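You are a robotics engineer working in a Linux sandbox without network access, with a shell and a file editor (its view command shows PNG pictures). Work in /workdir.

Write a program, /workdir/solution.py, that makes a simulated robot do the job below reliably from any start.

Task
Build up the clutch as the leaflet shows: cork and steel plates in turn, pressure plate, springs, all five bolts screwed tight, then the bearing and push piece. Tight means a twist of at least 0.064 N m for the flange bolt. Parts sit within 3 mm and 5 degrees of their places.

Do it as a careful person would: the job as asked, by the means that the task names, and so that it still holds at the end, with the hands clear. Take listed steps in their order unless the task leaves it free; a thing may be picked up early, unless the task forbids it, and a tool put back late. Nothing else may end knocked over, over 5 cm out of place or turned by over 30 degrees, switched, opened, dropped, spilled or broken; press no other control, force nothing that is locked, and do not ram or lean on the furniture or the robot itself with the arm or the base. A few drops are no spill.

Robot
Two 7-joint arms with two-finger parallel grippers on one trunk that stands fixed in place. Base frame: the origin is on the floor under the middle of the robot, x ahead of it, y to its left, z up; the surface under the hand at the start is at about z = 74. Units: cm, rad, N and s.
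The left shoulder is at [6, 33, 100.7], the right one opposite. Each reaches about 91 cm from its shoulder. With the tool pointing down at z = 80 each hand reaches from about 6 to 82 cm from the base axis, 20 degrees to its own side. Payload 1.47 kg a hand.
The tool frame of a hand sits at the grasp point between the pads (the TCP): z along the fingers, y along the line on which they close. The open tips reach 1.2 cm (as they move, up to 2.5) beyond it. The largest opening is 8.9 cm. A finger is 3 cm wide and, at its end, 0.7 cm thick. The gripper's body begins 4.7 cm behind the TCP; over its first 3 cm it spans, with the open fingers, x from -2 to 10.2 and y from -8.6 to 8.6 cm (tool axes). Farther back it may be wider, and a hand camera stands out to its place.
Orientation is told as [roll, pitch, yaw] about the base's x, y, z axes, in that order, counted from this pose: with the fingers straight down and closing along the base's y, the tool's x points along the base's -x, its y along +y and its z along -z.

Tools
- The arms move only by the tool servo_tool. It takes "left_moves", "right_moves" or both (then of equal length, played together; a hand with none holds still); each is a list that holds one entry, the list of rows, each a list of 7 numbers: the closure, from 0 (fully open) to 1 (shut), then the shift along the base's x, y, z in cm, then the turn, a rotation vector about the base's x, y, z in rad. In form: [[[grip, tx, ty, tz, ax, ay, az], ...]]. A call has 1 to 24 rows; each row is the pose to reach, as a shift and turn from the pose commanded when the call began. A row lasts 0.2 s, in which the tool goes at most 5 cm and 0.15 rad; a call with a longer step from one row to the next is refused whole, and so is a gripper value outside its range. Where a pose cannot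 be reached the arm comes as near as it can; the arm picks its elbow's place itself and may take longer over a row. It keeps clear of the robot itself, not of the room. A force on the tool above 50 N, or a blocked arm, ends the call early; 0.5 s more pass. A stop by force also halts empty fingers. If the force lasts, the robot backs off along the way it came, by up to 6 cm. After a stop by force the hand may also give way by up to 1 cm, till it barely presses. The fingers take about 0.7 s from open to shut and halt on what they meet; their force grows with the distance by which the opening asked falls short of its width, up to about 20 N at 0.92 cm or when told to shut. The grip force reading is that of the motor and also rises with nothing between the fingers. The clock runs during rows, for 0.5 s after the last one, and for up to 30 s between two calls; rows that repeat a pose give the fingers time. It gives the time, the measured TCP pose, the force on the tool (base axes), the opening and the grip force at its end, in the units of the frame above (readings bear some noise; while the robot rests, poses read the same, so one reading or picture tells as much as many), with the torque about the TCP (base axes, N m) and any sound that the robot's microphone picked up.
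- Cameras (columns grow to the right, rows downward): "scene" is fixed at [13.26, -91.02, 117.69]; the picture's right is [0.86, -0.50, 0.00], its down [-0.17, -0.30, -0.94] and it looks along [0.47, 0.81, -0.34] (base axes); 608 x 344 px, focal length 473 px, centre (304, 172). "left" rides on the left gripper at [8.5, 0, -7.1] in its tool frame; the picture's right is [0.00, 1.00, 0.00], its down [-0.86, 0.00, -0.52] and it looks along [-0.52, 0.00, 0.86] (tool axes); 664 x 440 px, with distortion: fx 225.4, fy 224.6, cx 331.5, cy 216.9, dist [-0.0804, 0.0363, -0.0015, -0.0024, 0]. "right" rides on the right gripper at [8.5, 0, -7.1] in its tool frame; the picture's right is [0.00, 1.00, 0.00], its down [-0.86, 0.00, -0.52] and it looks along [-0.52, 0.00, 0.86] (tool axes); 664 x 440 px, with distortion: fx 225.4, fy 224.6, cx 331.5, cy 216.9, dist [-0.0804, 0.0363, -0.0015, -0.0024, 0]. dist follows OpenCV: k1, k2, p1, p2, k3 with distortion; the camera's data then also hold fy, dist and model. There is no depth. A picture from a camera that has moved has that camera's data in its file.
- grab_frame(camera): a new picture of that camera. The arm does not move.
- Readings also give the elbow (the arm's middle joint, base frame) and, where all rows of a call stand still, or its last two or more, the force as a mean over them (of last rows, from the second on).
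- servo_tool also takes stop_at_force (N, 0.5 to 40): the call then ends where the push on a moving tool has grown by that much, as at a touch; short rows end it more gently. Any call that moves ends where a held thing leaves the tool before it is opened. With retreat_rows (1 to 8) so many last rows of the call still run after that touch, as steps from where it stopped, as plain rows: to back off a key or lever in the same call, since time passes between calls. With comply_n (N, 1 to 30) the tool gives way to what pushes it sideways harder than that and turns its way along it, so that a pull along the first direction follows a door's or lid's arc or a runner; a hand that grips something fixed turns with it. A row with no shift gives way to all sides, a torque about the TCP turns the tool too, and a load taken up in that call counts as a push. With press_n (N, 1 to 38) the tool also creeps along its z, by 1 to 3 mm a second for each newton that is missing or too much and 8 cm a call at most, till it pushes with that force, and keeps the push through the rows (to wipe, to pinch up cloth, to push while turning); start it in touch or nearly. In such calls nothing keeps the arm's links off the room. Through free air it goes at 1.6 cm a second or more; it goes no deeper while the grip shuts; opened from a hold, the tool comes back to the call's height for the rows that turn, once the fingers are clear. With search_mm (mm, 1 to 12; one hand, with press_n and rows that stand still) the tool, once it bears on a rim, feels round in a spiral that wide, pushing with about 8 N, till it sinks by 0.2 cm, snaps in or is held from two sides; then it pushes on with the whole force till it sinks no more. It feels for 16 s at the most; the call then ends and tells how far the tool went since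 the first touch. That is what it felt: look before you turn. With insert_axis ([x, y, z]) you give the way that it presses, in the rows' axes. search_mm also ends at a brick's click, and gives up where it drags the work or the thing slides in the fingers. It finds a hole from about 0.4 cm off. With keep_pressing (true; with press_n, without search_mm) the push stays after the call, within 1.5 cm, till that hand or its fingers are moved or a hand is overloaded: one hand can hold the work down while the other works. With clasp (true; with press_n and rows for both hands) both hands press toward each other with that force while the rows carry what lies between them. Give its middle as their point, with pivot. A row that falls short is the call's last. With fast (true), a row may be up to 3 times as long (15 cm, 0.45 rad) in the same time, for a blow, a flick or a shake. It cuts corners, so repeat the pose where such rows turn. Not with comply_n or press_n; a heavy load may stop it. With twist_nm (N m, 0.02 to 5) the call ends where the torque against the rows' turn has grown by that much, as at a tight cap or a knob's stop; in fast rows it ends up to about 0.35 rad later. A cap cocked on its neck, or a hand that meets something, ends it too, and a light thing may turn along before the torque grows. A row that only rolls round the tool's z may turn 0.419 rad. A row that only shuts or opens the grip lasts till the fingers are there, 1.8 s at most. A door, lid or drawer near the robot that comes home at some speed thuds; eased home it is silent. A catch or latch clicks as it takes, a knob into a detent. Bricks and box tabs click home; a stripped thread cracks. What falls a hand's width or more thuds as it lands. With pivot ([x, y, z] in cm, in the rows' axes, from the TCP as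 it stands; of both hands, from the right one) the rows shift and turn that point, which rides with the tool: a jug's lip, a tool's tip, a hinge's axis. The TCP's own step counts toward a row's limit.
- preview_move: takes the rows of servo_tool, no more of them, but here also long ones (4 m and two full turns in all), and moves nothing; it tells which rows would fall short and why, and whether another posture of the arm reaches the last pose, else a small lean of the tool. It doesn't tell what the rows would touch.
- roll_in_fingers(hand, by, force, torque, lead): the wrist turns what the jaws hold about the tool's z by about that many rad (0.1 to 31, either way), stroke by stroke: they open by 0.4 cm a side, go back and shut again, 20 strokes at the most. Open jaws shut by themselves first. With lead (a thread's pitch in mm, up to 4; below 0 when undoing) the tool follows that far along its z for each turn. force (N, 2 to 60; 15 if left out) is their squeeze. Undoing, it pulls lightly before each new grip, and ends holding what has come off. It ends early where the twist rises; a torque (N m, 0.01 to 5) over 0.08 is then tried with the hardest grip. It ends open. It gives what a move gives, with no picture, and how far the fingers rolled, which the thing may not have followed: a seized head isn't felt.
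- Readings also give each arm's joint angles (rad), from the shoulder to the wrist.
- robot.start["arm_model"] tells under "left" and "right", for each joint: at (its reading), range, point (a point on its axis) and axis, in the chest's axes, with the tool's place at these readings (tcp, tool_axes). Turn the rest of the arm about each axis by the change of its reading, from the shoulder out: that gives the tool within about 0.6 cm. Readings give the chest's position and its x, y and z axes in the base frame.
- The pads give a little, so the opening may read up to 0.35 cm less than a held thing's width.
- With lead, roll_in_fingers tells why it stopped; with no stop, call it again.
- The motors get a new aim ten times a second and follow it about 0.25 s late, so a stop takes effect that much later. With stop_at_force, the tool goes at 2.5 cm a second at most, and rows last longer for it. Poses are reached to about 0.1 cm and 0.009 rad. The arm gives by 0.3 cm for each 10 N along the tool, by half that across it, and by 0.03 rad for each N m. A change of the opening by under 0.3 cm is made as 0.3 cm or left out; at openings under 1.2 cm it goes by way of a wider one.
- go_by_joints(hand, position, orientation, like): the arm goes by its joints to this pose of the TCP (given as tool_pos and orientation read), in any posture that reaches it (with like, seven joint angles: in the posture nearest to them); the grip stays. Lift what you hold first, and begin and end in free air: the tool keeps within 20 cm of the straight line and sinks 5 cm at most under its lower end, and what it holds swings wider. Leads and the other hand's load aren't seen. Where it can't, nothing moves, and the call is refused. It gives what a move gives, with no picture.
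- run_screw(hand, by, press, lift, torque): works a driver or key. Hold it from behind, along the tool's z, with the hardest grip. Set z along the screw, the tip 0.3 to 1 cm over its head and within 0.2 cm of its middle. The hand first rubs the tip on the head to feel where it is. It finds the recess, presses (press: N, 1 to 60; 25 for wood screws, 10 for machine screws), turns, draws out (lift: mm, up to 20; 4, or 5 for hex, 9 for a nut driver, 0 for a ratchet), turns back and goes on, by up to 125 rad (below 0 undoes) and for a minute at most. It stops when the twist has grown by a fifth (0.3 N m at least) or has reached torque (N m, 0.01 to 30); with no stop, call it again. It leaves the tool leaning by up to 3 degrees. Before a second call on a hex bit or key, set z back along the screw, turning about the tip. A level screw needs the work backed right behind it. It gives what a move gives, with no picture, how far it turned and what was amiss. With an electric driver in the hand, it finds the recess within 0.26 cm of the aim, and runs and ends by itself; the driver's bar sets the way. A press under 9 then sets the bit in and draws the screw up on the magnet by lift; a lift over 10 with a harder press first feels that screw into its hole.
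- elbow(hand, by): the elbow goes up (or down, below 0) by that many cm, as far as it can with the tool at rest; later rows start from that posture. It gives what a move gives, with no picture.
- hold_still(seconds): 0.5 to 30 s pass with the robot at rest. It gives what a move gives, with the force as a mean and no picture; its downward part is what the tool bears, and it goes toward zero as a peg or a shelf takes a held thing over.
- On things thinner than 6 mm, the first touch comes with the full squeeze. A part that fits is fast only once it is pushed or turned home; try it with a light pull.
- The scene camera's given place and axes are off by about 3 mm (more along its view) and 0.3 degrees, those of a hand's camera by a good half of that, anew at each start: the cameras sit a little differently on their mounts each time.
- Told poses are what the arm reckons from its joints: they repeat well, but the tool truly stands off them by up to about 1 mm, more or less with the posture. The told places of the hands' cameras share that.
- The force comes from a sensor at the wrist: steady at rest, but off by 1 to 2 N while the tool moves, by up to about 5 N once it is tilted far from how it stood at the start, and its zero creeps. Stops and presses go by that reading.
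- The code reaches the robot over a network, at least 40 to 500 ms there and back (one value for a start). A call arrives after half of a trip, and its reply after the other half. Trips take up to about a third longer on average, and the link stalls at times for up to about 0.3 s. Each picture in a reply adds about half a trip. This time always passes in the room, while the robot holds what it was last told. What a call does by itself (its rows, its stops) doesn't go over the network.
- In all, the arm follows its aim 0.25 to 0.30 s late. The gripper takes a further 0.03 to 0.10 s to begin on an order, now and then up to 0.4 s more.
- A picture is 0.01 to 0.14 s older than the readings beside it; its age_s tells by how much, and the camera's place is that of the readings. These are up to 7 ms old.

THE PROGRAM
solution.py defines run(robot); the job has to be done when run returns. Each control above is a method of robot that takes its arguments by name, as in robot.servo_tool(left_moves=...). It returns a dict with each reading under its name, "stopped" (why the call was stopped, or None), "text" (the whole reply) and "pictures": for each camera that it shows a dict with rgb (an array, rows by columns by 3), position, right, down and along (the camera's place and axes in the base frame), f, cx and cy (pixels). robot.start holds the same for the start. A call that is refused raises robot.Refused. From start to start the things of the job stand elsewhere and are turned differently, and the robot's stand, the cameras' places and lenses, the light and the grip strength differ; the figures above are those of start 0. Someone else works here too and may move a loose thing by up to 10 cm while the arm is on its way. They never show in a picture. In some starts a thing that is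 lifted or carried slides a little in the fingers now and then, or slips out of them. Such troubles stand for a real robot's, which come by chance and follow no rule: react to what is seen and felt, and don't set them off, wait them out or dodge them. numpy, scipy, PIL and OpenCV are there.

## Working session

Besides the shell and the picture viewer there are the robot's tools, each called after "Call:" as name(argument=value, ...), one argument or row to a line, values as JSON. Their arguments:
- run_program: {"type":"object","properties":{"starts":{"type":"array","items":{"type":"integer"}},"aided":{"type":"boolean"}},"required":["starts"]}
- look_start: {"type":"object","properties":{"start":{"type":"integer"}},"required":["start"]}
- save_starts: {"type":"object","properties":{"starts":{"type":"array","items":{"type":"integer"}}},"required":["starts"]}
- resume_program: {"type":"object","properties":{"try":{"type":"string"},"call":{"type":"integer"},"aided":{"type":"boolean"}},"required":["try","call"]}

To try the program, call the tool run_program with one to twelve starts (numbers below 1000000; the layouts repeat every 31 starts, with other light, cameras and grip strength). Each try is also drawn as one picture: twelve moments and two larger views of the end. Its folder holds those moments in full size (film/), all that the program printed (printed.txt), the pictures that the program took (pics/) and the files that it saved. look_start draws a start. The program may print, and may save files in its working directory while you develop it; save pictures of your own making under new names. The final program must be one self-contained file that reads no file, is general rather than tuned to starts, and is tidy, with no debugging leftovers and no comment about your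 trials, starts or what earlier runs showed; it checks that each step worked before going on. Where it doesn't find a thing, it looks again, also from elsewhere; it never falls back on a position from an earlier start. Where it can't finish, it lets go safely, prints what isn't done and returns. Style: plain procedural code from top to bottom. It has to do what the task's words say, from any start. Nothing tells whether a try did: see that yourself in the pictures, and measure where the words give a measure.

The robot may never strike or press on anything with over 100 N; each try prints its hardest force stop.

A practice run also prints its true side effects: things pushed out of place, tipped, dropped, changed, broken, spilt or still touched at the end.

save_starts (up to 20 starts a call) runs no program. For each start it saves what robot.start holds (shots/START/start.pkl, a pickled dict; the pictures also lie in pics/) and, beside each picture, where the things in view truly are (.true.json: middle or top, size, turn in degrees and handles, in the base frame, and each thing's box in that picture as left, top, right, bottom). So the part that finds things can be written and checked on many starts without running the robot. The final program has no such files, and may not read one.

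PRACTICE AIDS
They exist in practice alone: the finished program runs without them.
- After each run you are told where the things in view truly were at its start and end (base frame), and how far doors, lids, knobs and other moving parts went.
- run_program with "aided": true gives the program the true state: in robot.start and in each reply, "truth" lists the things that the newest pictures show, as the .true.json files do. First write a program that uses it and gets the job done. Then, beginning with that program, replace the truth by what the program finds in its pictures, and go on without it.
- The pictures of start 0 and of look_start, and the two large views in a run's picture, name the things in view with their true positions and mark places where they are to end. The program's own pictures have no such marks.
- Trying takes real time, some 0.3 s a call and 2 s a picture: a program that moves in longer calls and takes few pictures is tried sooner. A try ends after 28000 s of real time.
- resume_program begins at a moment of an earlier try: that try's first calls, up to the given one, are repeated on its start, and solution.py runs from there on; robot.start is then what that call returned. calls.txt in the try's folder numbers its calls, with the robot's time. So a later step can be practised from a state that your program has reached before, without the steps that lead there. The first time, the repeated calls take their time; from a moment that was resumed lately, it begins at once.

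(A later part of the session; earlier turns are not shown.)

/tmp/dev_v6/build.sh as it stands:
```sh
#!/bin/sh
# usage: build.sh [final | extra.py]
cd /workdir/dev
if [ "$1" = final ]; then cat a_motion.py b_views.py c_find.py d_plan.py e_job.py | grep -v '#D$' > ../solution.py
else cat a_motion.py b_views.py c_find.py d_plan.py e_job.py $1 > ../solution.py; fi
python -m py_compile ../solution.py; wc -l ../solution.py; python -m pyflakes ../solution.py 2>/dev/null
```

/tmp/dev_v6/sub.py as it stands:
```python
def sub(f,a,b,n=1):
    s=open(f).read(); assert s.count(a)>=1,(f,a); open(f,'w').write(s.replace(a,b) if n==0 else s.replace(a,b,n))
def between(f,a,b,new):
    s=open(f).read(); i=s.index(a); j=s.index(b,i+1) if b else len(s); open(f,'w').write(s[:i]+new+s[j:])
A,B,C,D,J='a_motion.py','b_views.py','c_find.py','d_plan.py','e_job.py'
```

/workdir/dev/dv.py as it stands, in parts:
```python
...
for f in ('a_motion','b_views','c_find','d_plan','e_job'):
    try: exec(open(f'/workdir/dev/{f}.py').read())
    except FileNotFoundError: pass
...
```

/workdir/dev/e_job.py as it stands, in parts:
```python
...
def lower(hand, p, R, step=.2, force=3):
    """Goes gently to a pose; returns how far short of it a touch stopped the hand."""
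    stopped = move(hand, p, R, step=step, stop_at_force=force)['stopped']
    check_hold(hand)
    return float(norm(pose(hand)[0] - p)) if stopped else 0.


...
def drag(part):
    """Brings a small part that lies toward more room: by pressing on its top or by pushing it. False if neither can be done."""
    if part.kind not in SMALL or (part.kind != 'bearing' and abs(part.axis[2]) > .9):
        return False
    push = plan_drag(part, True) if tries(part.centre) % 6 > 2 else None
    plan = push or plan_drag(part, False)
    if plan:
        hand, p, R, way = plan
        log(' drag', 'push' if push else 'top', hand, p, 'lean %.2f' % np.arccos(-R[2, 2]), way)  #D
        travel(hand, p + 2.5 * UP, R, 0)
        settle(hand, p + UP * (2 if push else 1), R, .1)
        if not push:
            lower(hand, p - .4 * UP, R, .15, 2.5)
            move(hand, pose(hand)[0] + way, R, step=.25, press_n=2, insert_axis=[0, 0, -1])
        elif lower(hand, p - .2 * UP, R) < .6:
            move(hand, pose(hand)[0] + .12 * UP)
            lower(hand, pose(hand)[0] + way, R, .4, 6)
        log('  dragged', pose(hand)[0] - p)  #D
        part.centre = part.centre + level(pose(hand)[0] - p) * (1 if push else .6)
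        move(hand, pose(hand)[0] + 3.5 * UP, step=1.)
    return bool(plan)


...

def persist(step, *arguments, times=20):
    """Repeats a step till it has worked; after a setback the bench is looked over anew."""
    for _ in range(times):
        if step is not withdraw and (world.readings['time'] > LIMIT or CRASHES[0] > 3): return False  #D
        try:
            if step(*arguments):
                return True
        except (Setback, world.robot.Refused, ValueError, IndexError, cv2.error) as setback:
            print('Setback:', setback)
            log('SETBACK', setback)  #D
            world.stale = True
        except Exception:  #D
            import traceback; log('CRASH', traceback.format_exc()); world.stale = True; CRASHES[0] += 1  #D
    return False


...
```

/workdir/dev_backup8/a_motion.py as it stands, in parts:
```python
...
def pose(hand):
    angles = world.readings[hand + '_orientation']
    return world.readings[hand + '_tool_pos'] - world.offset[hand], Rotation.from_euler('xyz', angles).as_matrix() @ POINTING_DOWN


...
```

```bash
cd /workdir/dev; export OMP_NUM_THREADS=1; python - <<'E'
from sub import *
sub(J,"lower(hand, pose(hand)[0] + way, R, .4, 6)","lower(hand, pose(hand)[0] + way, R, .4, 8)")
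sub(J,"def persist(step, *arguments, times=20):","def persist(step, *arguments, times=25):")
E
./build.sh; time python bench.py '02[234]*' 2 2>&1 | sed 's/bea e0\.[0-3][0-9] t[0-9/]* f0\.[6-9][0-9]//; s/ [0-9]*s / /' | awk 'NF>1'; sed -n '/^def plan_drag/,/^def plan_grip/p' d_plan.py
```

```text
1989 ../solution.py
22_14/17/179  | XTRA pus[-35 47 76] 0.67
22_18/0/1 KIND bea[37.6 10.4 75.3] | low bea[-17 23 77] 0.51 | XTRA pus[-19 26 75] 0.70
22_19/18/176  | pus e0.73 t90/90 f0.61
22_25/0/1 bea e0.07 t10/16 f0.50 | low bea[7 -7 76] 0.50
22_25/11/93 MISS bea[63.7 -7.1 75.6] | SHORT bearing
23_43/0/1  | bol e0.56 t108/108 f0.54 | low bol[-23 8 75] 0.54
23_43/17/180  | bol e0.36 t107/108 f0.53 | low bol[-32 5 75] 0.53
24_66/0/1 bea e0.12 t0/0 f0.59
24_66/8/55 bea e0.16 t0/0 f0.55
def plan_drag(part, behind):
    """A hand, its pose with shut finger tips on a part's top or behind it, and the way into the open; or None."""
    terrain, body = heights(obstacles(part)), np.vstack(hulls(part))
    room = cv2.distanceTransform(np.uint8(terrain < body[:, 2].min() + .45), cv2.DIST_L2, 5) * CELL
    spine = part.centre + np.array([[-1], [0], [1]]) * part.axis * SHAPES[part.kind][0][2] * (0 if behind else .7)
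    top = level(body[body[:, 2] > body[:, 2].max() - .15].mean(0)) + UP * body[:, 2].max()
    ways = []
    for way in np.vstack([circle(length, 16) for length in ((4.5, 7.5, 11.5) if behind else (2, 3.5))]):
        space = np.minimum([room[cell_of(spine + share * way)].min() for share in np.linspace(0, 1, 13 if behind else 5)], 3)
        if space.min() > min(space[0], .8) - .2 and (not behind or space[-1] > min(space[0] + .4, 2.5)):
            cost = .1 * norm(level(part.centre + way) - [45, 0, 0]) - space.mean() + behind * (.2 * norm(way) - space[-1])
            ways.append((cost + .2 * np.sin(tries(part.centre) * heading(way)), way))
    for _, way in sorted(ways, key=lambda way: way[0])[:6]:
        for lean, k, offset in product((0, -.3, .3, -.62, .62, -.95, .95, -1.1, 1.1), (0, 6, 1, 7, 5, 11, 2, 8, 4, 10, 3, 9), (0, -1, 1)):
            R = tool_axes(polar(heading(way) + PI / 2 + k * PI / 6), lean)
            if lean and (behind or offset * R[2, 0] >= 0):
                continue
            p = top - R @ [1.3 * offset, 0, tip_reach(0)]
            if behind:
                back = ((part.centre - body) @ unit(way)).max() + abs(unit(way) @ R) @ [1.5, .7, 0] + .3
                p = part.centre + turn_z(heading(way)) @ [-back, .35 * offset, tip_reach(0)]
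            if all(clearance(terrain, p + share * way, R, hand_points(0, 0)) > -.1 for share in np.linspace(0, 1, 7 if behind else 3)):
                for hand in sorted(SIDE, key=lambda hand: norm(shoulder(hand) - p)):
                    if reaches(hand, p, R, 6) and reaches(hand, p + way, R, 6):
                        return hand, p, R, way


def plan_grip(part, seat):
real	5m16.197s
user	10m14.651s
sys	0m3.482s
```

```bash
cd /workdir/dev; export OMP_NUM_THREADS=1; rm -rf /tmp/old; mkdir /tmp/old; cp *.py /tmp/old/ 2>/dev/null; cp ../dev_backup8/[a-e]_*.py /tmp/old/; cd /tmp/old; sed -i "s#/workdir/dev/{f}#/tmp/old/{f}#" dv.py; (python bench.py '022_start18' 2 & python bench.py '022_start25' 2; wait; python bench.py '023_start43' 2); grep -h "SURVEY\|SETBACK" /workdir/runs/022_start18/log.txt /workdir/runs/022_start25/log.txt | cut -c1-60,200-400
```

```text
22_18/0/1 27s KIND bea[37.6 10.4 75.3] | low bea[-17 23 77] 0.51 | XTRA bol[-19 26 76] 0.67
22_18/8/62 22s bea e0.12 t88/90 f0.63
22_25/0/1 30s bea e0.07 t10/16 f0.50 | low bea[7 -7 76] 0.50
22_25/11/93 21s MISS bea[63.7 -7.1 75.6] | SHORT bearing
23_43/0/1 11s bea e0.12 t62/64 f0.90 | MISS bol[33.1 -7.0 74.9] | SHORT bolt
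23_43/17/180 7s bea e0.11 t62/64 f0.91 | bol e0.36 t107/108 f0.51 | low bol[-32 5 75] 0.51
86 SURVEY pic 16 pla[68, -34] ste[77, -52] ste[51, -51] ste[ol[69, -7] bol[65, -23] bol[45, -9] bol[69, -11] pus[47, -20] pus[38, 11] MISSING []
293 SETBACK the bearing is not where it was
345 SURVEY pic 54 pla[68, -34] cor[44, 5] spr[58, 13] spr[81
470 SURVEY pic 73 spr[58, 13] spr[80, 21] spr[85, -53] spr[6
73 SURVEY pic 16 pla[71, -19] ste[52, -36] ste[73, -36] ste[10] bol[69, 8] bol[69, 4] bol[44, -5] bol[57, -9] bol[69, -8] MISSING []
384 SURVEY pic 62 spr[49, 10] spr[61, 7] spr[42, 1] spr[60, 
698 SETBACK the spring does not go in
764 SURVEY pic 106 spr[37, -3] spr[70, 20] pus[51, -10] bol[
```

```bash
cd /workdir/dev; ./build.sh final; python lint.py | grep -v "unused local"; grep -n -i -E "truth|[^.]log\(|open\(|pickle|#D" ../solution.py; mkdir -p ../dev_backup9; cp a_motion.py b_views.py c_find.py d_plan.py e_job.py ../solution.py ../dev_backup9/; md5sum ../solution.py
```

```text
1934 ../solution.py
unused globals ['run']
world fields not initialised []
232:# Each material's log(R/G) and log(B/G) against the bench mat's, and their spreads.
2b9ef2577d8e54ad73c25175294ffc68  ../solution.py
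```

Call:
run_program(
  starts=[112,113,114,115,116,117,118,119,120,121,122,123],
)

```text
start 112: the program ran to its end; ended at 2108 s after 908 calls; force stops 0; side effects: none; picture: runs/032_start112/film.png
truly, at the start (base frame, cm): cork friction plate middle [45.6, 6.6, 75.5], turned -88.0 degrees; steel clutch plate middle [52.4, -34.7, 75.5], turned -77.0 degrees; cork friction plate middle [45.0, 22.6, 75.5], turned -62.0 degrees; steel clutch plate middle [53.0, -50.6, 75.5], turned -55.0 degrees; cork friction plate middle [71.5, 4.0, 75.5], turned -38.0 degrees; steel clutch plate middle [71.3, -51.2, 75.5], turned -38.0 degrees; cork friction plate middle [71.5, 20.0, 75.5], turned -12.0 degrees; pressure plate middle [71.5, -34.0, 75.6], turned -73.0 degrees; clutch spring middle [63.5, -0.9, 74.7], turned -71.0 degrees; clutch spring middle [78.8, -45.5, 75.6], turned -43.0 degrees; clutch spring middle [45.7, -24.6, 75.6], turned 55.0 degrees; clutch spring middle [59.5, -5.3, 75.6], turned 40.0 degrees; clutch spring middle [46.3, -4.5, 75.6], turned 86.0 degrees; release bearing middle [77.0, 8.8, 75.2], turned -76.0 degrees; push piece middle [77.0, -19.0, 75.4], turned -90.0 degrees; flange bolt middle [69.0, -7.0, 75.5], turned -90.0 degrees
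truly, at the end (base frame, cm): cork friction plate middle [56.5, -15.0, 78.1], turned 45.0 degrees; cork friction plate middle [56.5, -15.0, 78.6], turned -90.0 degrees; cork friction plate middle [56.5, -15.0, 79.5], turned -90.0 degrees; cork friction plate middle [56.5, -15.0, 79.1], turned 0.0 degrees; pressure plate middle [56.5, -15.0, 80.7], turned -19.0 degrees; clutch spring middle [54.2, -13.4, 80.9], turned 24.0 degrees; release bearing middle [56.6, -15.0, 82.3], turned -177.0 degrees; flange bolt middle [57.4, -17.7, 82.7], turned 93.0 degrees; ribbed board middle [52.7, -42.6, 74.7], turned -88.0 degrees; sprocket carrier middle [61.0, 60.0, 82.2], turned -90.0 degrees; ribbed board middle [45.3, 14.6, 74.7], turned -88.0 degrees
Setback: the cork slipped out
Setback: the bolt is not where it was
The clutch is built up.

start 113: the program ran to its end; ended at 1847 s after 814 calls; force stops 0; side effects: none; picture: runs/032_start113/film.png
truly, at the start (base frame, cm): cork friction plate middle [41.4, 2.1, 75.5], turned -106.0 degrees; steel clutch plate middle [53.8, -35.1, 75.5], turned -93.0 degrees; cork friction plate middle [45.7, 17.5, 75.5], turned -80.0 degrees; steel clutch plate middle [49.8, -50.6, 75.5], turned -71.0 degrees; cork friction plate middle [71.5, 4.0, 75.5], turned -38.0 degrees; steel clutch plate middle [78.2, -49.8, 75.5], turned -19.0 degrees; cork friction plate middle [71.5, 20.0, 75.5], turned -12.0 degrees; pressure plate middle [70.1, -34.9, 75.6], turned -87.0 degrees; clutch spring middle [81.1, 11.7, 75.6], turned 88.0 degrees; clutch spring middle [64.6, 8.3, 75.6], turned 32.0 degrees; clutch spring middle [59.2, -33.7, 77.2], turned -88.0 degrees; clutch spring middle [61.5, -30.5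, 75.6], turned 80.0 degrees; clutch spring middle [48.9, -49.8, 76.1], turned 129.0 degrees; release bearing middle [41.3, -17.5, 74.5], turned 93.0 degrees; push piece middle [65.9, -20.3, 75.2], turned -172.0 degrees; flange bolt middle [58.0, -1.0, 74.9], turned 23.0 degrees
truly, at the end (base frame, cm): cork friction plate middle [56.5, -14.9, 79.5], turned 0.0 degrees; pressure plate middle [56.5, -15.0, 80.7], turned -90.0 degrees; release bearing middle [56.5, -15.0, 82.3], turned 75.0 degrees; push piece middle [56.4, -15.0, 82.8], turned -172.0 degrees; flange bolt middle [54.2, -13.3, 82.7], turned 109.0 degrees; flange bolt middle [54.2, -16.7, 82.7], turned 172.0 degrees; flange bolt middle [57.4, -17.7, 82.7], turned 90.0 degrees; flange bolt middle [59.3, -15.0, 82.7], turned 117.0 degrees; ribbed board middle [51.8, -42.9, 74.7], turned -104.0 degrees; axle spacer middle [61.0, 60.0, 85.2], turned -90.0 degrees; sprocket carrier middle [61.0, 60.0, 82.2], turned -90.0 degrees; wheel hub middle [61.0, 60.0, 77.3], turned -90.0 degrees; ribbed board middle [43.5, 9.8, 74.7], turned -106.0 degrees
The clutch is built up.

start 114: the program ran to its end; ended at 2339 s after 895 calls; force stops 0; side effects: none; picture: runs/032_start114/film.png
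truly, at the start (base frame, cm): cork friction plate middle [45.4, 3.6, 75.5], turned -66.0 degrees; steel clutch plate middle [54.2, -35.9, 75.5], turned -91.0 degrees; cork friction plate middle [39.0, 18.3, 75.5], turned -40.0 degrees; steel clutch plate middle [50.8, -51.5, 75.5], turned -69.0 degrees; cork friction plate middle [65.0, 11.2, 75.5], turned -28.0 degrees; steel clutch plate middle [73.4, -52.7, 75.5], turned -36.0 degrees; cork friction plate middle [62.3, 26.9, 75.5], turned -2.0 degrees; pressure plate middle [71.5, -34.0, 75.6], turned -73.0 degrees; clutch spring middle [68.1, 1.9, 74.7], turned -174.0 degrees; clutch spring middle [46.9, 4.1, 76.1], turned -111.0 degrees; clutch spring middle [54.4, -36.3, 76.1], turned -39.0 degrees; clutch spring middle [55.8, 14.2, 74.7], turned 82.0 degrees; clutch spring middle [46.2, -36.2, 74.7], turned 83.0 degrees; release bearing middle [44.4, -0.4, 76.1], turned 79.0 degrees; push piece middle [46.8, -12.4, 75.2], turned 48.0 degrees; flange bolt middle [69.0, -7.0, 75.5], turned -90.0 degrees
truly, at the end (base frame, cm): cork friction plate middle [56.5, -15.0, 79.5], turned -45.0 degrees; pressure plate middle [56.5, -15.0, 80.7], turned -90.0 degrees; release bearing middle [56.5, -14.9, 82.3], turned -150.0 degrees; push piece middle [56.6, -14.9, 82.8], turned 8.0 degrees; flange bolt middle [59.3, -15.0, 82.7], turned 97.0 degrees; flange bolt middle [54.2, -16.7, 82.7], turned 173.0 degrees; flange bolt middle [57.4, -17.7, 82.7], turned 33.0 degrees; flange bolt middle [54.2, -13.3, 82.7], turned 111.0 degrees; ribbed board middle [52.5, -43.7, 74.7], turned -102.0 degrees; axle spacer middle [61.0, 60.0, 85.2], turned -90.0 degrees; sprocket carrier middle [61.0, 60.0, 82.2], turned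 -90.0 degrees; wheel hub middle [61.0, 60.0, 77.3], turned -90.0 degrees; ribbed board middle [42.2, 11.0, 74.7], turned -66.0 degrees
Setback: the plate slipped out
Setback: the bolt slipped out
The clutch is built up.

start 115: the program ran to its end; ended at 1837 s after 807 calls; force stops 0; side effects: none; picture: runs/032_start115/film.png
truly, at the start (base frame, cm): cork friction plate middle [52.4, 21.0, 75.5], turned -87.0 degrees; steel clutch plate middle [47.9, -19.4, 75.5], turned -69.0 degrees; cork friction plate middle [51.6, 36.9, 75.5], turned -61.0 degrees; steel clutch plate middle [50.6, -35.2, 75.5], turned -47.0 degrees; cork friction plate middle [68.4, 21.8, 75.5], turned -35.0 degrees; steel clutch plate middle [73.3, -36.9, 75.5], turned -29.0 degrees; cork friction plate middle [67.6, 37.8, 75.5], turned -9.0 degrees; pressure plate middle [70.0, -19.1, 75.6], turned -74.0 degrees; clutch spring middle [52.2, 34.9, 75.2], turned -145.0 degrees; clutch spring middle [68.4, 29.7, 76.1], turned 118.0 degrees; clutch spring middle [58.9, 24.8, 75.6], turned 88.0 degrees; clutch spring middle [53.7, -15.1, 75.6], turned -75.0 degrees; clutch spring middle [68.3, -37.1, 77.2], turned -4.0 degrees; release bearing middle [81.1, -24.7, 74.5], turned -170.0 degrees; push piece middle [76.2, -4.0, 75.4], turned -92.0 degrees; flange bolt middle [68.6, 8.3, 75.5], turned -92.0 degrees
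truly, at the end (base frame, cm): cork friction plate middle [56.5, 0.0, 79.5], turned 180.0 degrees; cork friction plate middle [56.5, 0.0, 79.1], turned -45.0 degrees; cork friction plate middle [56.5, 0.0, 78.6], turned -45.0 degrees; cork friction plate middle [56.5, -0.1, 78.1], turned -90.0 degrees; pressure plate middle [56.5, 0.0, 80.7], turned -89.0 degrees; clutch spring middle [54.2, 1.7, 80.9], turned 78.0 degrees; flange bolt middle [57.4, 2.7, 82.7], turned 112.0 degrees; flange bolt middle [57.4, -2.7, 82.7], turned 132.0 degrees; ribbed board middle [49.3, -27.3, 74.7], turned -80.0 degrees; ribbed board middle [52.0, 29.0, 74.7], turned -87.0 degrees; ribbed board middle [68.0, 29.8, 74.7], turned -87.0 degrees; sprocket carrier middle [61.0, 75.0, 82.2], turned -90.0 degrees
Setback: the plate has moved
The clutch is built up.

start 116: the program ran to its end; ended at 1786 s after 779 calls; force stops 0; side effects: none; picture: runs/032_start116/film.png
truly, at the start (base frame, cm): cork friction plate middle [50.2, 7.3, 75.5], turned -87.0 degrees; steel clutch plate middle [48.9, -35.5, 75.5], turned -73.0 degrees; cork friction plate middle [49.3, 23.3, 75.5], turned -61.0 degrees; steel clutch plate middle [50.7, -51.4, 75.5], turned -51.0 degrees; cork friction plate middle [71.5, 4.5, 75.5], turned -36.0 degrees; steel clutch plate middle [77.1, -49.8, 75.5], turned -8.0 degrees; cork friction plate middle [71.0, 20.5, 75.5], turned -10.0 degrees; pressure plate middle [71.5, -34.0, 75.6], turned -73.0 degrees; clutch spring middle [76.0, -22.1, 77.0], turned -11.0 degrees; clutch spring middle [71.4, -4.0, 75.5], turned 54.0 degrees; clutch spring middle [53.8, -29.2, 74.7], turned 91.0 degrees; clutch spring middle [52.1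, -38.3, 77.1], turned -78.0 degrees; clutch spring middle [76.4, -8.6, 77.0], turned 100.0 degrees; release bearing middle [69.6, 15.9, 76.2], turned 167.0 degrees; push piece middle [41.0, -14.1, 75.2], turned 17.0 degrees; flange bolt middle [69.0, -7.0, 75.5], turned -90.0 degrees
truly, at the end (base frame, cm): cork friction plate middle [56.5, -15.0, 79.1], turned -135.0 degrees; cork friction plate middle [56.5, -14.9, 79.5], turned 0.0 degrees; pressure plate middle [56.5, -15.0, 80.7], turned -19.0 degrees; clutch spring middle [54.2, -13.3, 80.9], turned 11.0 degrees; clutch spring middle [54.2, -16.7, 80.9], turned 134.0 degrees; clutch spring middle [57.4, -17.7, 80.9], turned -110.0 degrees; clutch spring middle [59.3, -15.0, 80.9], turned -85.0 degrees; clutch spring middle [57.4, -12.3, 80.9], turned -4.0 degrees; release bearing middle [56.4, -15.0, 82.3], turned -115.0 degrees; push piece middle [56.4, -15.1, 82.8], turned 39.0 degrees; flange bolt middle [59.3, -15.0, 82.7], turned 115.0 degrees; flange bolt middle [54.2, -13.3, 82.7], turned 139.0 degrees; flange bolt middle [54.2, -16.7, 82.7], turned -128.0 degrees; flange bolt middle [57.4, -17.7, 82.7], turned 94.0 degrees; ribbed board middle [49.8, -43.5, 74.7], turned -84.0 degrees; sprocket carrier middle [61.0, 60.0, 82.2], turned -90.0 degrees
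The clutch is built up.

start 117: the program ran to its end; ended at 2123 s after 826 calls; force stops 0; side effects: none; picture: runs/032_start117/film.png
truly, at the start (base frame, cm): cork friction plate middle [50.3, 14.7, 75.5], turned -94.0 degrees; steel clutch plate middle [51.1, -24.6, 75.5], turned -88.0 degrees; cork friction plate middle [51.5, 30.6, 75.5], turned -68.0 degrees; steel clutch plate middle [48.7, -40.5, 75.5], turned -66.0 degrees; cork friction plate middle [71.5, 14.0, 75.5], turned -38.0 degrees; steel clutch plate middle [68.7, -41.8, 75.5], turned -37.0 degrees; cork friction plate middle [71.5, 30.0, 75.5], turned -12.0 degrees; pressure plate middle [71.5, -24.0, 75.6], turned -73.0 degrees; clutch spring middle [71.3, 32.4, 75.2], turned 91.0 degrees; clutch spring middle [44.4, 23.3, 75.6], turned 104.0 degrees; clutch spring middle [70.6, 14.3, 75.2], turned -151.0 degrees; clutch spring middle [55.6, -32.6, 75.6], turned 164.0 degrees; clutch spring middle [51.2, 15.7, 76.1], turned 157.0 degrees; release bearing middle [60.1, 9.4, 74.5], turned 94.0 degrees; push piece middle [77.0, -9.0, 75.4], turned -90.0 degrees; flange bolt middle [69.0, 3.0, 75.5], turned -90.0 degrees
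truly, at the end (base frame, cm): cork friction plate middle [56.5, -5.0, 79.5], turned -180.0 degrees; cork friction plate middle [56.5, -5.0, 79.1], turned -90.0 degrees; cork friction plate middle [56.5, -5.0, 78.1], turned 45.0 degrees; pressure plate middle [56.5, -5.0, 80.7], turned -18.0 degrees; clutch spring middle [54.2, -6.7, 80.9], turned -115.0 degrees; clutch spring middle [57.4, -2.3, 80.9], turned 102.0 degrees; clutch spring middle [57.4, -7.7, 80.9], turned -148.0 degrees; clutch spring middle [59.4, -5.0, 80.9], turned 169.0 degrees; release bearing middle [56.5, -5.0, 82.3], turned 76.0 degrees; push piece middle [56.5, -5.0, 82.8], turned 172.0 degrees; flange bolt middle [57.4, -2.3, 82.7], turned -26.0 degrees; flange bolt middle [59.3, -5.0, 82.7], turned -48.0 degrees; flange bolt middle [54.2, -6.7, 82.7], turned 111.0 degrees; flange bolt middle [54.2, -3.3, 82.7], turned 28.0 degrees; flange bolt middle [57.4, -7.7, 82.7], turned -128.0 degrees; ribbed board middle [49.9, -32.5, 74.7], turned -99.0 degrees
Setback: the bearing has moved
The clutch is built up.

start 118: the program ran to its end; ended at 1906 s after 822 calls; force stops 0; side effects: none; picture: runs/032_start118/film.png
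truly, at the start (base frame, cm): cork friction plate middle [47.9, 22.6, 75.5], turned -110.0 degrees; steel clutch plate middle [54.6, -20.0, 75.5], turned -87.0 degrees; cork friction plate middle [53.4, 37.6, 75.5], turned -84.0 degrees; steel clutch plate middle [52.5, -35.9, 75.5], turned -65.0 degrees; cork friction plate middle [71.5, 19.0, 75.5], turned -38.0 degrees; steel clutch plate middle [73.3, -36.4, 75.5], turned -39.0 degrees; cork friction plate middle [71.5, 35.0, 75.5], turned -12.0 degrees; pressure plate middle [71.5, -19.0, 75.6], turned -73.0 degrees; clutch spring middle [70.5, 20.4, 75.2], turned 22.0 degrees; clutch spring middle [61.3, 7.4, 75.5], turned -107.0 degrees; clutch spring middle [49.2, 9.4, 75.6], turned -31.0 degrees; clutch spring middle [59.9, -13.9, 75.6], turned 125.0 degrees; clutch spring middle [50.4, -23.7, 77.2], turned -89.0 degrees; release bearing middle [63.7, -7.1, 75.6], turned 26.0 degrees; push piece middle [51.2, -9.8, 75.2], turned -100.0 degrees; flange bolt middle [69.0, 8.0, 75.5], turned -90.0 degrees
truly, at the end (base frame, cm): cork friction plate middle [56.5, 0.0, 78.1], turned -90.0 degrees; cork friction plate middle [56.5, 0.0, 79.5], turned -90.0 degrees; cork friction plate middle [56.4, 0.0, 78.6], turned -135.0 degrees; cork friction plate middle [56.5, 0.0, 79.1], turned 45.0 degrees; pressure plate middle [56.5, -0.1, 80.7], turned -18.0 degrees; clutch spring middle [57.4, -2.8, 80.9], turned 3.0 degrees; clutch spring middle [54.2, -1.7, 80.9], turned 156.0 degrees; clutch spring middle [57.3, 2.7, 80.9], turned -16.0 degrees; clutch spring middle [59.3, -0.1, 80.9], turned -73.0 degrees; release bearing middle [56.5, -0.2, 82.3], turned 12.0 degrees; push piece middle [56.5, -0.2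, 82.8], turned 128.0 degrees; flange bolt middle [57.4, 2.7, 82.7], turned 115.0 degrees; flange bolt middle [59.3, 0.0, 82.7], turned 114.0 degrees; flange bolt middle [57.4, -2.7, 82.7], turned -128.0 degrees; flange bolt middle [54.2, -1.7, 82.7], turned -128.0 degrees; flange bolt middle [54.2, 1.7, 82.7], turned 45.0 degrees
The clutch is built up.

start 119: the program ran to its end; ended at 2388 s after 1091 calls; force stops 0; side effects: none; picture: runs/032_start119/film.png
truly, at the start (base frame, cm): cork friction plate middle [49.6, 10.1, 75.5], turned -96.0 degrees; steel clutch plate middle [50.5, -28.8, 75.5], turned -93.0 degrees; cork friction plate middle [51.2, 26.1, 75.5], turned -70.0 degrees; steel clutch plate middle [46.6, -44.3, 75.5], turned -71.0 degrees; cork friction plate middle [70.9, 11.7, 75.5], turned -33.0 degrees; steel clutch plate middle [73.1, -45.2, 75.5], turned -31.0 degrees; cork friction plate middle [69.6, 27.6, 75.5], turned -7.0 degrees; pressure plate middle [66.5, -30.2, 75.6], turned -92.0 degrees; clutch spring middle [55.8, 17.4, 74.7], turned 147.0 degrees; clutch spring middle [59.0, 0.5, 75.6], turned 2.0 degrees; clutch spring middle [48.4, -37.8, 75.2], turned 75.0 degrees; clutch spring middle [71.3, -9.2, 77.0], turned 48.0 degrees; clutch spring middle [51.7, 5.5, 77.3], turned -85.0 degrees; release bearing middle [75.6, -2.0, 75.9], turned 54.0 degrees; push piece middle [47.1, -12.3, 75.2], turned 137.0 degrees; flange bolt middle [69.0, -2.0, 75.5], turned -90.0 degrees
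truly, at the end (base frame, cm): cork friction plate middle [56.5, -10.0, 79.5], turned -135.0 degrees; cork friction plate middle [56.5, -10.0, 78.6], turned -45.0 degrees; cork friction plate middle [56.5, -10.0, 78.1], turned -90.0 degrees; cork friction plate middle [56.5, -10.0, 79.1], turned 0.0 degrees; pressure plate middle [56.5, -9.9, 80.7], turned -90.0 degrees; clutch spring middle [54.2, -11.7, 80.9], turned 98.0 degrees; clutch spring middle [59.4, -10.0, 80.9], turned 33.0 degrees; clutch spring middle [57.4, -12.7, 80.9], turned -112.0 degrees; clutch spring middle [54.2, -8.3, 80.9], turned 70.0 degrees; clutch spring middle [57.4, -7.2, 80.9], turned -10.0 degrees; release bearing middle [56.5, -9.9, 82.3], turned 30.0 degrees; push piece middle [56.5, -9.9, 82.8], turned 70.0 degrees; flange bolt middle [57.4, -7.3, 82.7], turned 111.0 degrees; flange bolt middle [54.2, -11.7, 82.7], turned -130.0 degrees; flange bolt middle [54.2, -8.3, 82.7], turned 125.0 degrees; flange bolt middle [57.4, -12.7, 82.7], turned 97.0 degrees
Setback: the steel slipped out
Setback: the bolt is not where it was
Setback: the push piece slipped out
Setback: the push piece slipped out
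The clutch is built up.

start 120: the program ran to its end; ended at 1932 s after 836 calls; force stops 0; side effects: none; picture: runs/032_start120/film.png
truly, at the start (base frame, cm): cork friction plate middle [58.0, 38.0, 75.5], turned -76.0 degrees; steel clutch plate middle [60.5, -4.0, 75.5], turned -79.0 degrees; cork friction plate middle [54.1, 53.5, 75.5], turned -50.0 degrees; steel clutch plate middle [60.5, -20.0, 75.5], turned -57.0 degrees; cork friction plate middle [76.5, 34.0, 75.5], turned -38.0 degrees; steel clutch plate middle [83.8, -20.8, 75.5], turned -33.0 degrees; cork friction plate middle [76.5, 50.0, 75.5], turned -12.0 degrees; pressure plate middle [76.5, -4.0, 75.6], turned -73.0 degrees; clutch spring middle [60.4, 6.7, 76.4], turned 151.0 degrees; clutch spring middle [61.7, -1.1, 76.1], turned 121.0 degrees; clutch spring middle [68.4, 26.6, 74.7], turned -179.0 degrees; clutch spring middle [83.6, -21.9, 75.2], turned 141.0 degrees; clutch spring middle [66.9, 0.3, 74.7], turned 118.0 degrees; release bearing middle [77.5, 31.6, 75.0], turned -123.0 degrees; push piece middle [61.4, 24.2, 75.2], turned -73.0 degrees; flange bolt middle [64.0, 5.4, 74.9], turned 176.0 degrees
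truly, at the end (base frame, cm): cork friction plate middle [61.5, 15.0, 79.5], turned -90.0 degrees; cork friction plate middle [61.5, 15.0, 78.6], turned -90.0 degrees; cork friction plate middle [61.5, 15.0, 79.1], turned 44.0 degrees; pressure plate middle [61.5, 15.0, 80.7], turned -18.0 degrees; clutch spring middle [62.4, 17.7, 80.9], turned 179.0 degrees; clutch spring middle [64.3, 15.0, 80.9], turned 135.0 degrees; clutch spring middle [59.1, 16.7, 80.9], turned 13.0 degrees; clutch spring middle [59.2, 13.4, 80.9], turned -101.0 degrees; release bearing middle [61.4, 15.1, 82.3], turned -168.0 degrees; push piece middle [61.4, 15.1, 82.8], turned 107.0 degrees; flange bolt middle [62.4, 12.3, 82.7], turned -110.0 degrees; flange bolt middle [59.2, 16.7, 82.7], turned -108.0 degrees; flange bolt middle [59.2, 13.3, 82.7], turned -109.0 degrees; flange bolt middle [64.4, 15.0, 82.7], turned 131.0 degrees; flange bolt middle [62.4, 17.7, 82.7], turned -110.0 degrees; ribbed board middle [56.0, 45.8, 74.7], turned -76.0 degrees
The clutch is built up.

start 121: the program ran to its end; ended at 1912 s after 1245 calls; force stops 0; side effects: none; picture: runs/032_start121/film.png
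truly, at the start (base frame, cm): cork friction plate middle [60.3, 2.3, 75.5], turned -90.0 degrees; steel clutch plate middle [51.1, -34.9, 75.5], turned -60.0 degrees; cork friction plate middle [60.3, 18.3, 75.5], turned -64.0 degrees; steel clutch plate middle [56.2, -50.0, 75.5], turned -38.0 degrees; cork friction plate middle [76.5, 4.0, 75.5], turned -38.0 degrees; steel clutch plate middle [83.3, -51.2, 75.5], turned -32.0 degrees; cork friction plate middle [76.5, 20.0, 75.5], turned -12.0 degrees; pressure plate middle [76.1, -34.3, 75.6], turned -79.0 degrees; clutch spring middle [76.0, 28.6, 74.7], turned -64.0 degrees; clutch spring middle [76.5, 17.5, 75.2], turned -35.0 degrees; clutch spring middle [59.3, -42.8, 74.7], turned 146.0 degrees; clutch spring middle [55.1, -4.8, 74.7], turned -69.0 degrees; clutch spring middle [62.0, -25.7, 74.7], turned -178.0 degrees; release bearing middle [75.8, 1.8, 75.0], turned 84.0 degrees; push piece middle [70.6, -10.5, 75.2], turned 105.0 degrees; flange bolt middle [43.6, -4.4, 74.9], turned 116.0 degrees
truly, at the end (base frame, cm): cork friction plate middle [62.0, -9.6, 79.1], turned -24.0 degrees; cork friction plate middle [61.5, -15.0, 78.1], turned -45.0 degrees; steel clutch plate middle [61.4, -15.0, 78.8], turned 30.0 degrees; cork friction plate middle [61.5, -13.8, 81.8], turned -44.0 degrees; steel clutch plate middle [61.6, -15.0, 82.0], turned 60.0 degrees; cork friction plate middle [61.5, -15.0, 78.6], turned -90.0 degrees; pressure plate middle [76.1, -34.3, 75.6], turned -79.0 degrees; clutch spring middle [76.0, 28.6, 74.7], turned -64.0 degrees; clutch spring middle [76.5, 17.5, 75.2], turned -35.0 degrees; clutch spring middle [59.3, -42.8, 74.7], turned 146.0 degrees; clutch spring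 middle [55.1, -4.8, 74.7], turned -69.0 degrees; clutch spring middle [62.0, -25.7, 74.7], turned -178.0 degrees; release bearing middle [75.8, 1.8, 75.0], turned 84.0 degrees; push piece middle [70.6, -10.5, 75.2], turned 105.0 degrees; flange bolt middle [43.6, -4.4, 74.9], turned 116.0 degrees; flange bolt middle [74.0, -11.0, 75.5], turned -90.0 degrees
Setback: the cork slipped out
Setback: no cork is to be seen
Setback: no cork is to be seen
Setback: no cork is to be seen
Setback: no cork is to be seen
Setback: no cork is to be seen
Setback: no cork is to be seen
Setback: no cork is to be seen
Setback: no cork is to be seen
Setback: no cork is to be seen
Setback: no cork is to be seen
Setback: no cork is to be seen
Setback: no cork is to be seen
Setback: no cork is to be seen
Setback: no cork is to be seen
Setback: no cork is to be seen
Setback: no cork is to be seen
Setback: no cork is to be seen
Setback: no cork is to be seen
Setback: no cork is to be seen
Setback: no cork is to be seen
Setback: no cork is to be seen
Setback: no cork is to be seen
Setback: no cork is to be seen
Setback: no cork is to be seen
Setback: no cork is to be seen
Not done: cork, plate, spring, spring, spring, spring, spring, bolt, bolt, bolt, bolt, bolt, bearing, push piece

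start 122: the program ran to its end; ended at 1980 s after 845 calls; force stops 0; side effects: none; picture: runs/032_start122/film.png
truly, at the start (base frame, cm): cork friction plate middle [53.4, 6.7, 75.5], turned -111.0 degrees; steel clutch plate middle [60.5, -34.0, 75.5], turned -79.0 degrees; cork friction plate middle [59.2, 21.7, 75.5], turned -85.0 degrees; steel clutch plate middle [60.5, -50.0, 75.5], turned -57.0 degrees; cork friction plate middle [76.4, 4.0, 75.5], turned -38.0 degrees; steel clutch plate middle [79.2, -49.8, 75.5], turned -25.0 degrees; cork friction plate middle [76.5, 20.0, 75.5], turned -12.0 degrees; pressure plate middle [76.5, -34.0, 75.6], turned -73.0 degrees; clutch spring middle [65.3, -33.0, 77.2], turned 101.0 degrees; clutch spring middle [77.9, 2.5, 75.8], turned -112.0 degrees; clutch spring middle [52.3, -32.0, 74.7], turned -95.0 degrees; clutch spring middle [55.8, -21.1, 76.4], turned 52.0 degrees; clutch spring middle [70.6, -14.0, 75.3], turned 40.0 degrees; release bearing middle [72.9, 16.4, 76.2], turned -68.0 degrees; push piece middle [71.0, -23.9, 75.2], turned -37.0 degrees; flange bolt middle [74.0, -7.0, 75.5], turned -90.0 degrees
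truly, at the end (base frame, cm): cork friction plate middle [61.5, -15.0, 78.1], turned -180.0 degrees; cork friction plate middle [61.5, -15.0, 79.1], turned -45.0 degrees; cork friction plate middle [61.5, -15.0, 78.6], turned -90.0 degrees; cork friction plate middle [61.5, -15.0, 79.5], turned 0.0 degrees; pressure plate middle [61.5, -15.0, 80.7], turned -90.0 degrees; clutch spring middle [62.3, -12.3, 80.9], turned 135.0 degrees; clutch spring middle [62.4, -17.7, 80.9], turned -56.0 degrees; clutch spring middle [59.2, -16.7, 80.9], turned 53.0 degrees; clutch spring middle [59.2, -13.3, 80.9], turned -128.0 degrees; release bearing middle [61.4, -15.1, 82.3], turned -30.0 degrees; push piece middle [61.4, -15.1, 82.8], turned -42.0 degrees; flange bolt middle [64.3, -15.0, 82.7], turned 98.0 degrees; flange bolt middle [59.2, -13.3, 82.7], turned 112.0 degrees; flange bolt middle [62.4, -17.7, 82.7], turned 111.0 degrees; flange bolt middle [59.2, -16.7, 82.7], turned 130.0 degrees; ribbed board middle [60.5, -42.0, 74.7], turned -90.0 degrees
The clutch is built up.

start 123: the program ran to its end; ended at 2255 s after 1006 calls; force stops 0; side effects: none; picture: runs/032_start123/film.png
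truly, at the start (base frame, cm): cork friction plate middle [57.6, 16.1, 75.5], turned -82.0 degrees; steel clutch plate middle [57.5, -24.6, 75.5], turned -80.0 degrees; cork friction plate middle [55.4, 31.9, 75.5], turned -56.0 degrees; steel clutch plate middle [57.3, -40.6, 75.5], turned -58.0 degrees; cork friction plate middle [75.9, 16.6, 75.5], turned -31.0 degrees; steel clutch plate middle [73.3, -40.8, 75.5], turned -36.0 degrees; cork friction plate middle [73.9, 32.4, 75.5], turned -5.0 degrees; pressure plate middle [76.5, -24.0, 75.6], turned -73.0 degrees; clutch spring middle [60.2, 7.3, 74.7], turned -173.0 degrees; clutch spring middle [74.6, 30.8, 75.2], turned -148.0 degrees; clutch spring middle [69.6, -10.0, 75.5], turned 165.0 degrees; clutch spring middle [65.5, -40.2, 74.7], turned 91.0 degrees; clutch spring middle [65.5, -44.2, 75.6], turned 99.0 degrees; release bearing middle [46.3, 4.7, 74.5], turned 90.0 degrees; push piece middle [70.9, -2.1, 75.2], turned 124.0 degrees; flange bolt middle [60.0, -14.9, 74.8], turned -94.0 degrees
truly, at the end (base frame, cm): cork friction plate middle [61.5, -5.0, 78.1], turned 180.0 degrees; cork friction plate middle [61.5, -5.0, 79.5], turned -45.0 degrees; cork friction plate middle [61.5, -4.9, 79.1], turned -90.0 degrees; cork friction plate middle [61.5, -5.0, 78.6], turned 0.0 degrees; pressure plate middle [61.5, -5.0, 80.7], turned -19.0 degrees; clutch spring middle [62.3, -2.3, 80.9], turned 101.0 degrees; clutch spring middle [59.2, -6.7, 80.9], turned 48.0 degrees; clutch spring middle [62.4, -7.7, 80.9], turned -115.0 degrees; clutch spring middle [59.2, -3.4, 80.9], turned -10.0 degrees; clutch spring middle [64.3, -5.0, 80.9], turned 122.0 degrees; release bearing middle [61.5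, -4.9, 82.3], turned 92.0 degrees; push piece middle [61.5, -4.9, 82.8], turned 140.0 degrees; flange bolt middle [62.4, -7.7, 82.7], turned 94.0 degrees; flange bolt middle [59.2, -3.3, 82.7], turned -126.0 degrees; flange bolt middle [59.2, -6.7, 82.7], turned -178.0 degrees; flange bolt middle [64.3, -5.0, 82.7], turned 135.0 degrees
Setback: the grip on the spring failed
Setback: the spring is not where it was
Setback: the grip on the bolt failed
The clutch is built up.
```

```bash
cd /workdir; md5sum solution.py dev_backup9/solution.py; ls runs | tail -20; cat runs/032_start121/printed.txt | head -80; ls runs/032_start121; ls runs/032_start121/pics | wc -l
```

```text
2b9ef2577d8e54ad73c25175294ffc68  solution.py
2b9ef2577d8e54ad73c25175294ffc68  dev_backup9/solution.py
027_start107
027_start108
027_start109
027_start110
027_start111
029_start100
030_start100
031_start100
032_start112
032_start113
032_start114
032_start115
032_start116
032_start117
032_start118
032_start119
032_start120
032_start121
032_start122
032_start123
Setback: the cork slipped out
Setback: no cork is to be seen
Setback: no cork is to be seen
Setback: no cork is to be seen
Setback: no cork is to be seen
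Setback: no cork is to be seen
Setback: no cork is to be seen
Setback: no cork is to be seen
Setback: no cork is to be seen
Setback: no cork is to be seen
Setback: no cork is to be seen
Setback: no cork is to be seen
Setback: no cork is to be seen
Setback: no cork is to be seen
Setback: no cork is to be seen
Setback: no cork is to be seen
Setback: no cork is to be seen
Setback: no cork is to be seen
Setback: no cork is to be seen
Setback: no cork is to be seen
Setback: no cork is to be seen
Setback: no cork is to be seen
Setback: no cork is to be seen
Setback: no cork is to be seen
Setback: no cork is to be seen
Setback: no cork is to be seen
Not done: cork, plate, spring, spring, spring, spring, spring, bolt, bolt, bolt, bolt, bolt, bearing, push piece
calls.txt
film
film.png
pics
printed.txt
solution.py
952
```

```bash
cd /workdir/dev; cat fin.py; wc -l a_motion.py b_views.py c_find.py d_plan.py e_job.py
```

```text
from dv import *
import json
def shots(run):
    out=[]
    times={int(l.split()[0]):float(l.split()[1]) for l in open(f'/workdir/runs/{run}/calls.txt') if l[0].isdigit()}
    for f in sorted(glob.glob(f'/workdir/runs/{run}/pics/*.json'),key=lambda f:int(f.split('/')[-1].split('_')[0])):
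        n,hand=f.split('/')[-1][:-5].split('_')[:2]
        if hand not in SIDE or int(n)==0: continue
        j=json.load(open(f)); j={k:np.array(v) if isinstance(v,list) else v for k,v in j.items()}
        Cm=np.array([j['right'],j['down'],j['along']]).T; L=np.array([[0,1,0],unit(np.array([-.854,0,-.52])),unit(np.array([-.52,0,.854]))]).T
        R=Rotation.from_matrix(Cm@L.T).as_matrix()
        out.append(Record(n=int(n),hand=hand,pic=j,file=f[:-5]+'.png',pose=(j['position']-R@CAMERA_AT,R),time=times.get(int(n))))
    grabs=[l.split() for l in open(f'/workdir/runs/{run}/calls.txt') if 'grab_frame' in l]
    assert len(grabs)==len(out),(len(grabs),len(out))
    for s,g in zip(out,grabs): s.call,s.time=int(g[0]),float(g[1])
    return out
def blank():
    vars(world).update(correction={h:np.zeros(6) for h in SIDE},offset={h:np.zeros(3) for h in SIDE},mat_colour={h:[-.32,-.12,80] for h in SIDE},mat=False,racks=[],boards=[],parts=[],fitted=[],tried_at=[],count=0,truth=None,readings={},dropped=False,surveys=1,ground=None,
      to_fit=['cork','steel']*3+['cork','plate']+['spring']*5+['bolt']*5+['bearing','push piece'])
def see(s,gap=3.):
    v=make_view(s.hand,dict(s.pic,rgb=cv2.imread(s.file)[...,::-1].copy()),s.pose,gap); v.n=s.n; v.time=s.time; return v
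def aimed(s):
    o,d=s.pic['position'],s.pic['along']; return o+d*(75-o[2])/d[2]
def is_survey(s): return 101<s.pic['position'][2]<105
def rebuild(run,step):
    """World as the final program had it after its first survey, with the parts of a step fitted."""
    global log
    blank(); S=shots(run); k=next(i for i,s in enumerate(S) if not is_survey(s))
    V=[see(s,2.8) for s in S[:k]]; world.basket=find_basket(V); map_bench(V); cen={}
    for i,h in enumerate(('right','left')):
        calibrate(h,[see(s) for s in S[k+2*i:k+2*i+2]]+views_of([v for v in V if v.hand==h],posts().mean(0),2)); cen[h]=world.basket.centre.copy()
    world.basket.centre=(cen['left']+cen['right'])/2; world.offset={h:c-world.basket.centre for h,c in cen.items()}
    for v in V: aim(v,world.correction[v.hand])
    map_bench(V)
    for _ in range(step):
        kind=world.to_fit[0]; seat=posts()[5-world.to_fit.count(kind)] if kind in ('spring','bolt') else world.basket.centre
        if kind not in RINGS: world.fitted.append(thing(kind,level(seat)+UP*(82.75 if kind=='bolt' else SEATED[kind]),yaw=world.basket.yaw))
        world.to_fit.pop(0)
    return S
def survey_before(S,n):
    k=max(i for i,s in enumerate(S) if s.n<n and is_survey(s)); j=k
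    while is_survey(S[j-1]) and k-j<15: j-=1
    return [see(s,2.8) for s in S[j:k+1]]
def show(p): return '%s%s t%d f%.2f'%(p.kind[:3],p.centre.round(1),np.degrees(np.arccos(np.clip(p.axis[2],-1,1))),p.fit)
   234 a_motion.py
    78 b_views.py
   674 c_find.py
   358 d_plan.py
   645 e_job.py
  1989 total
```

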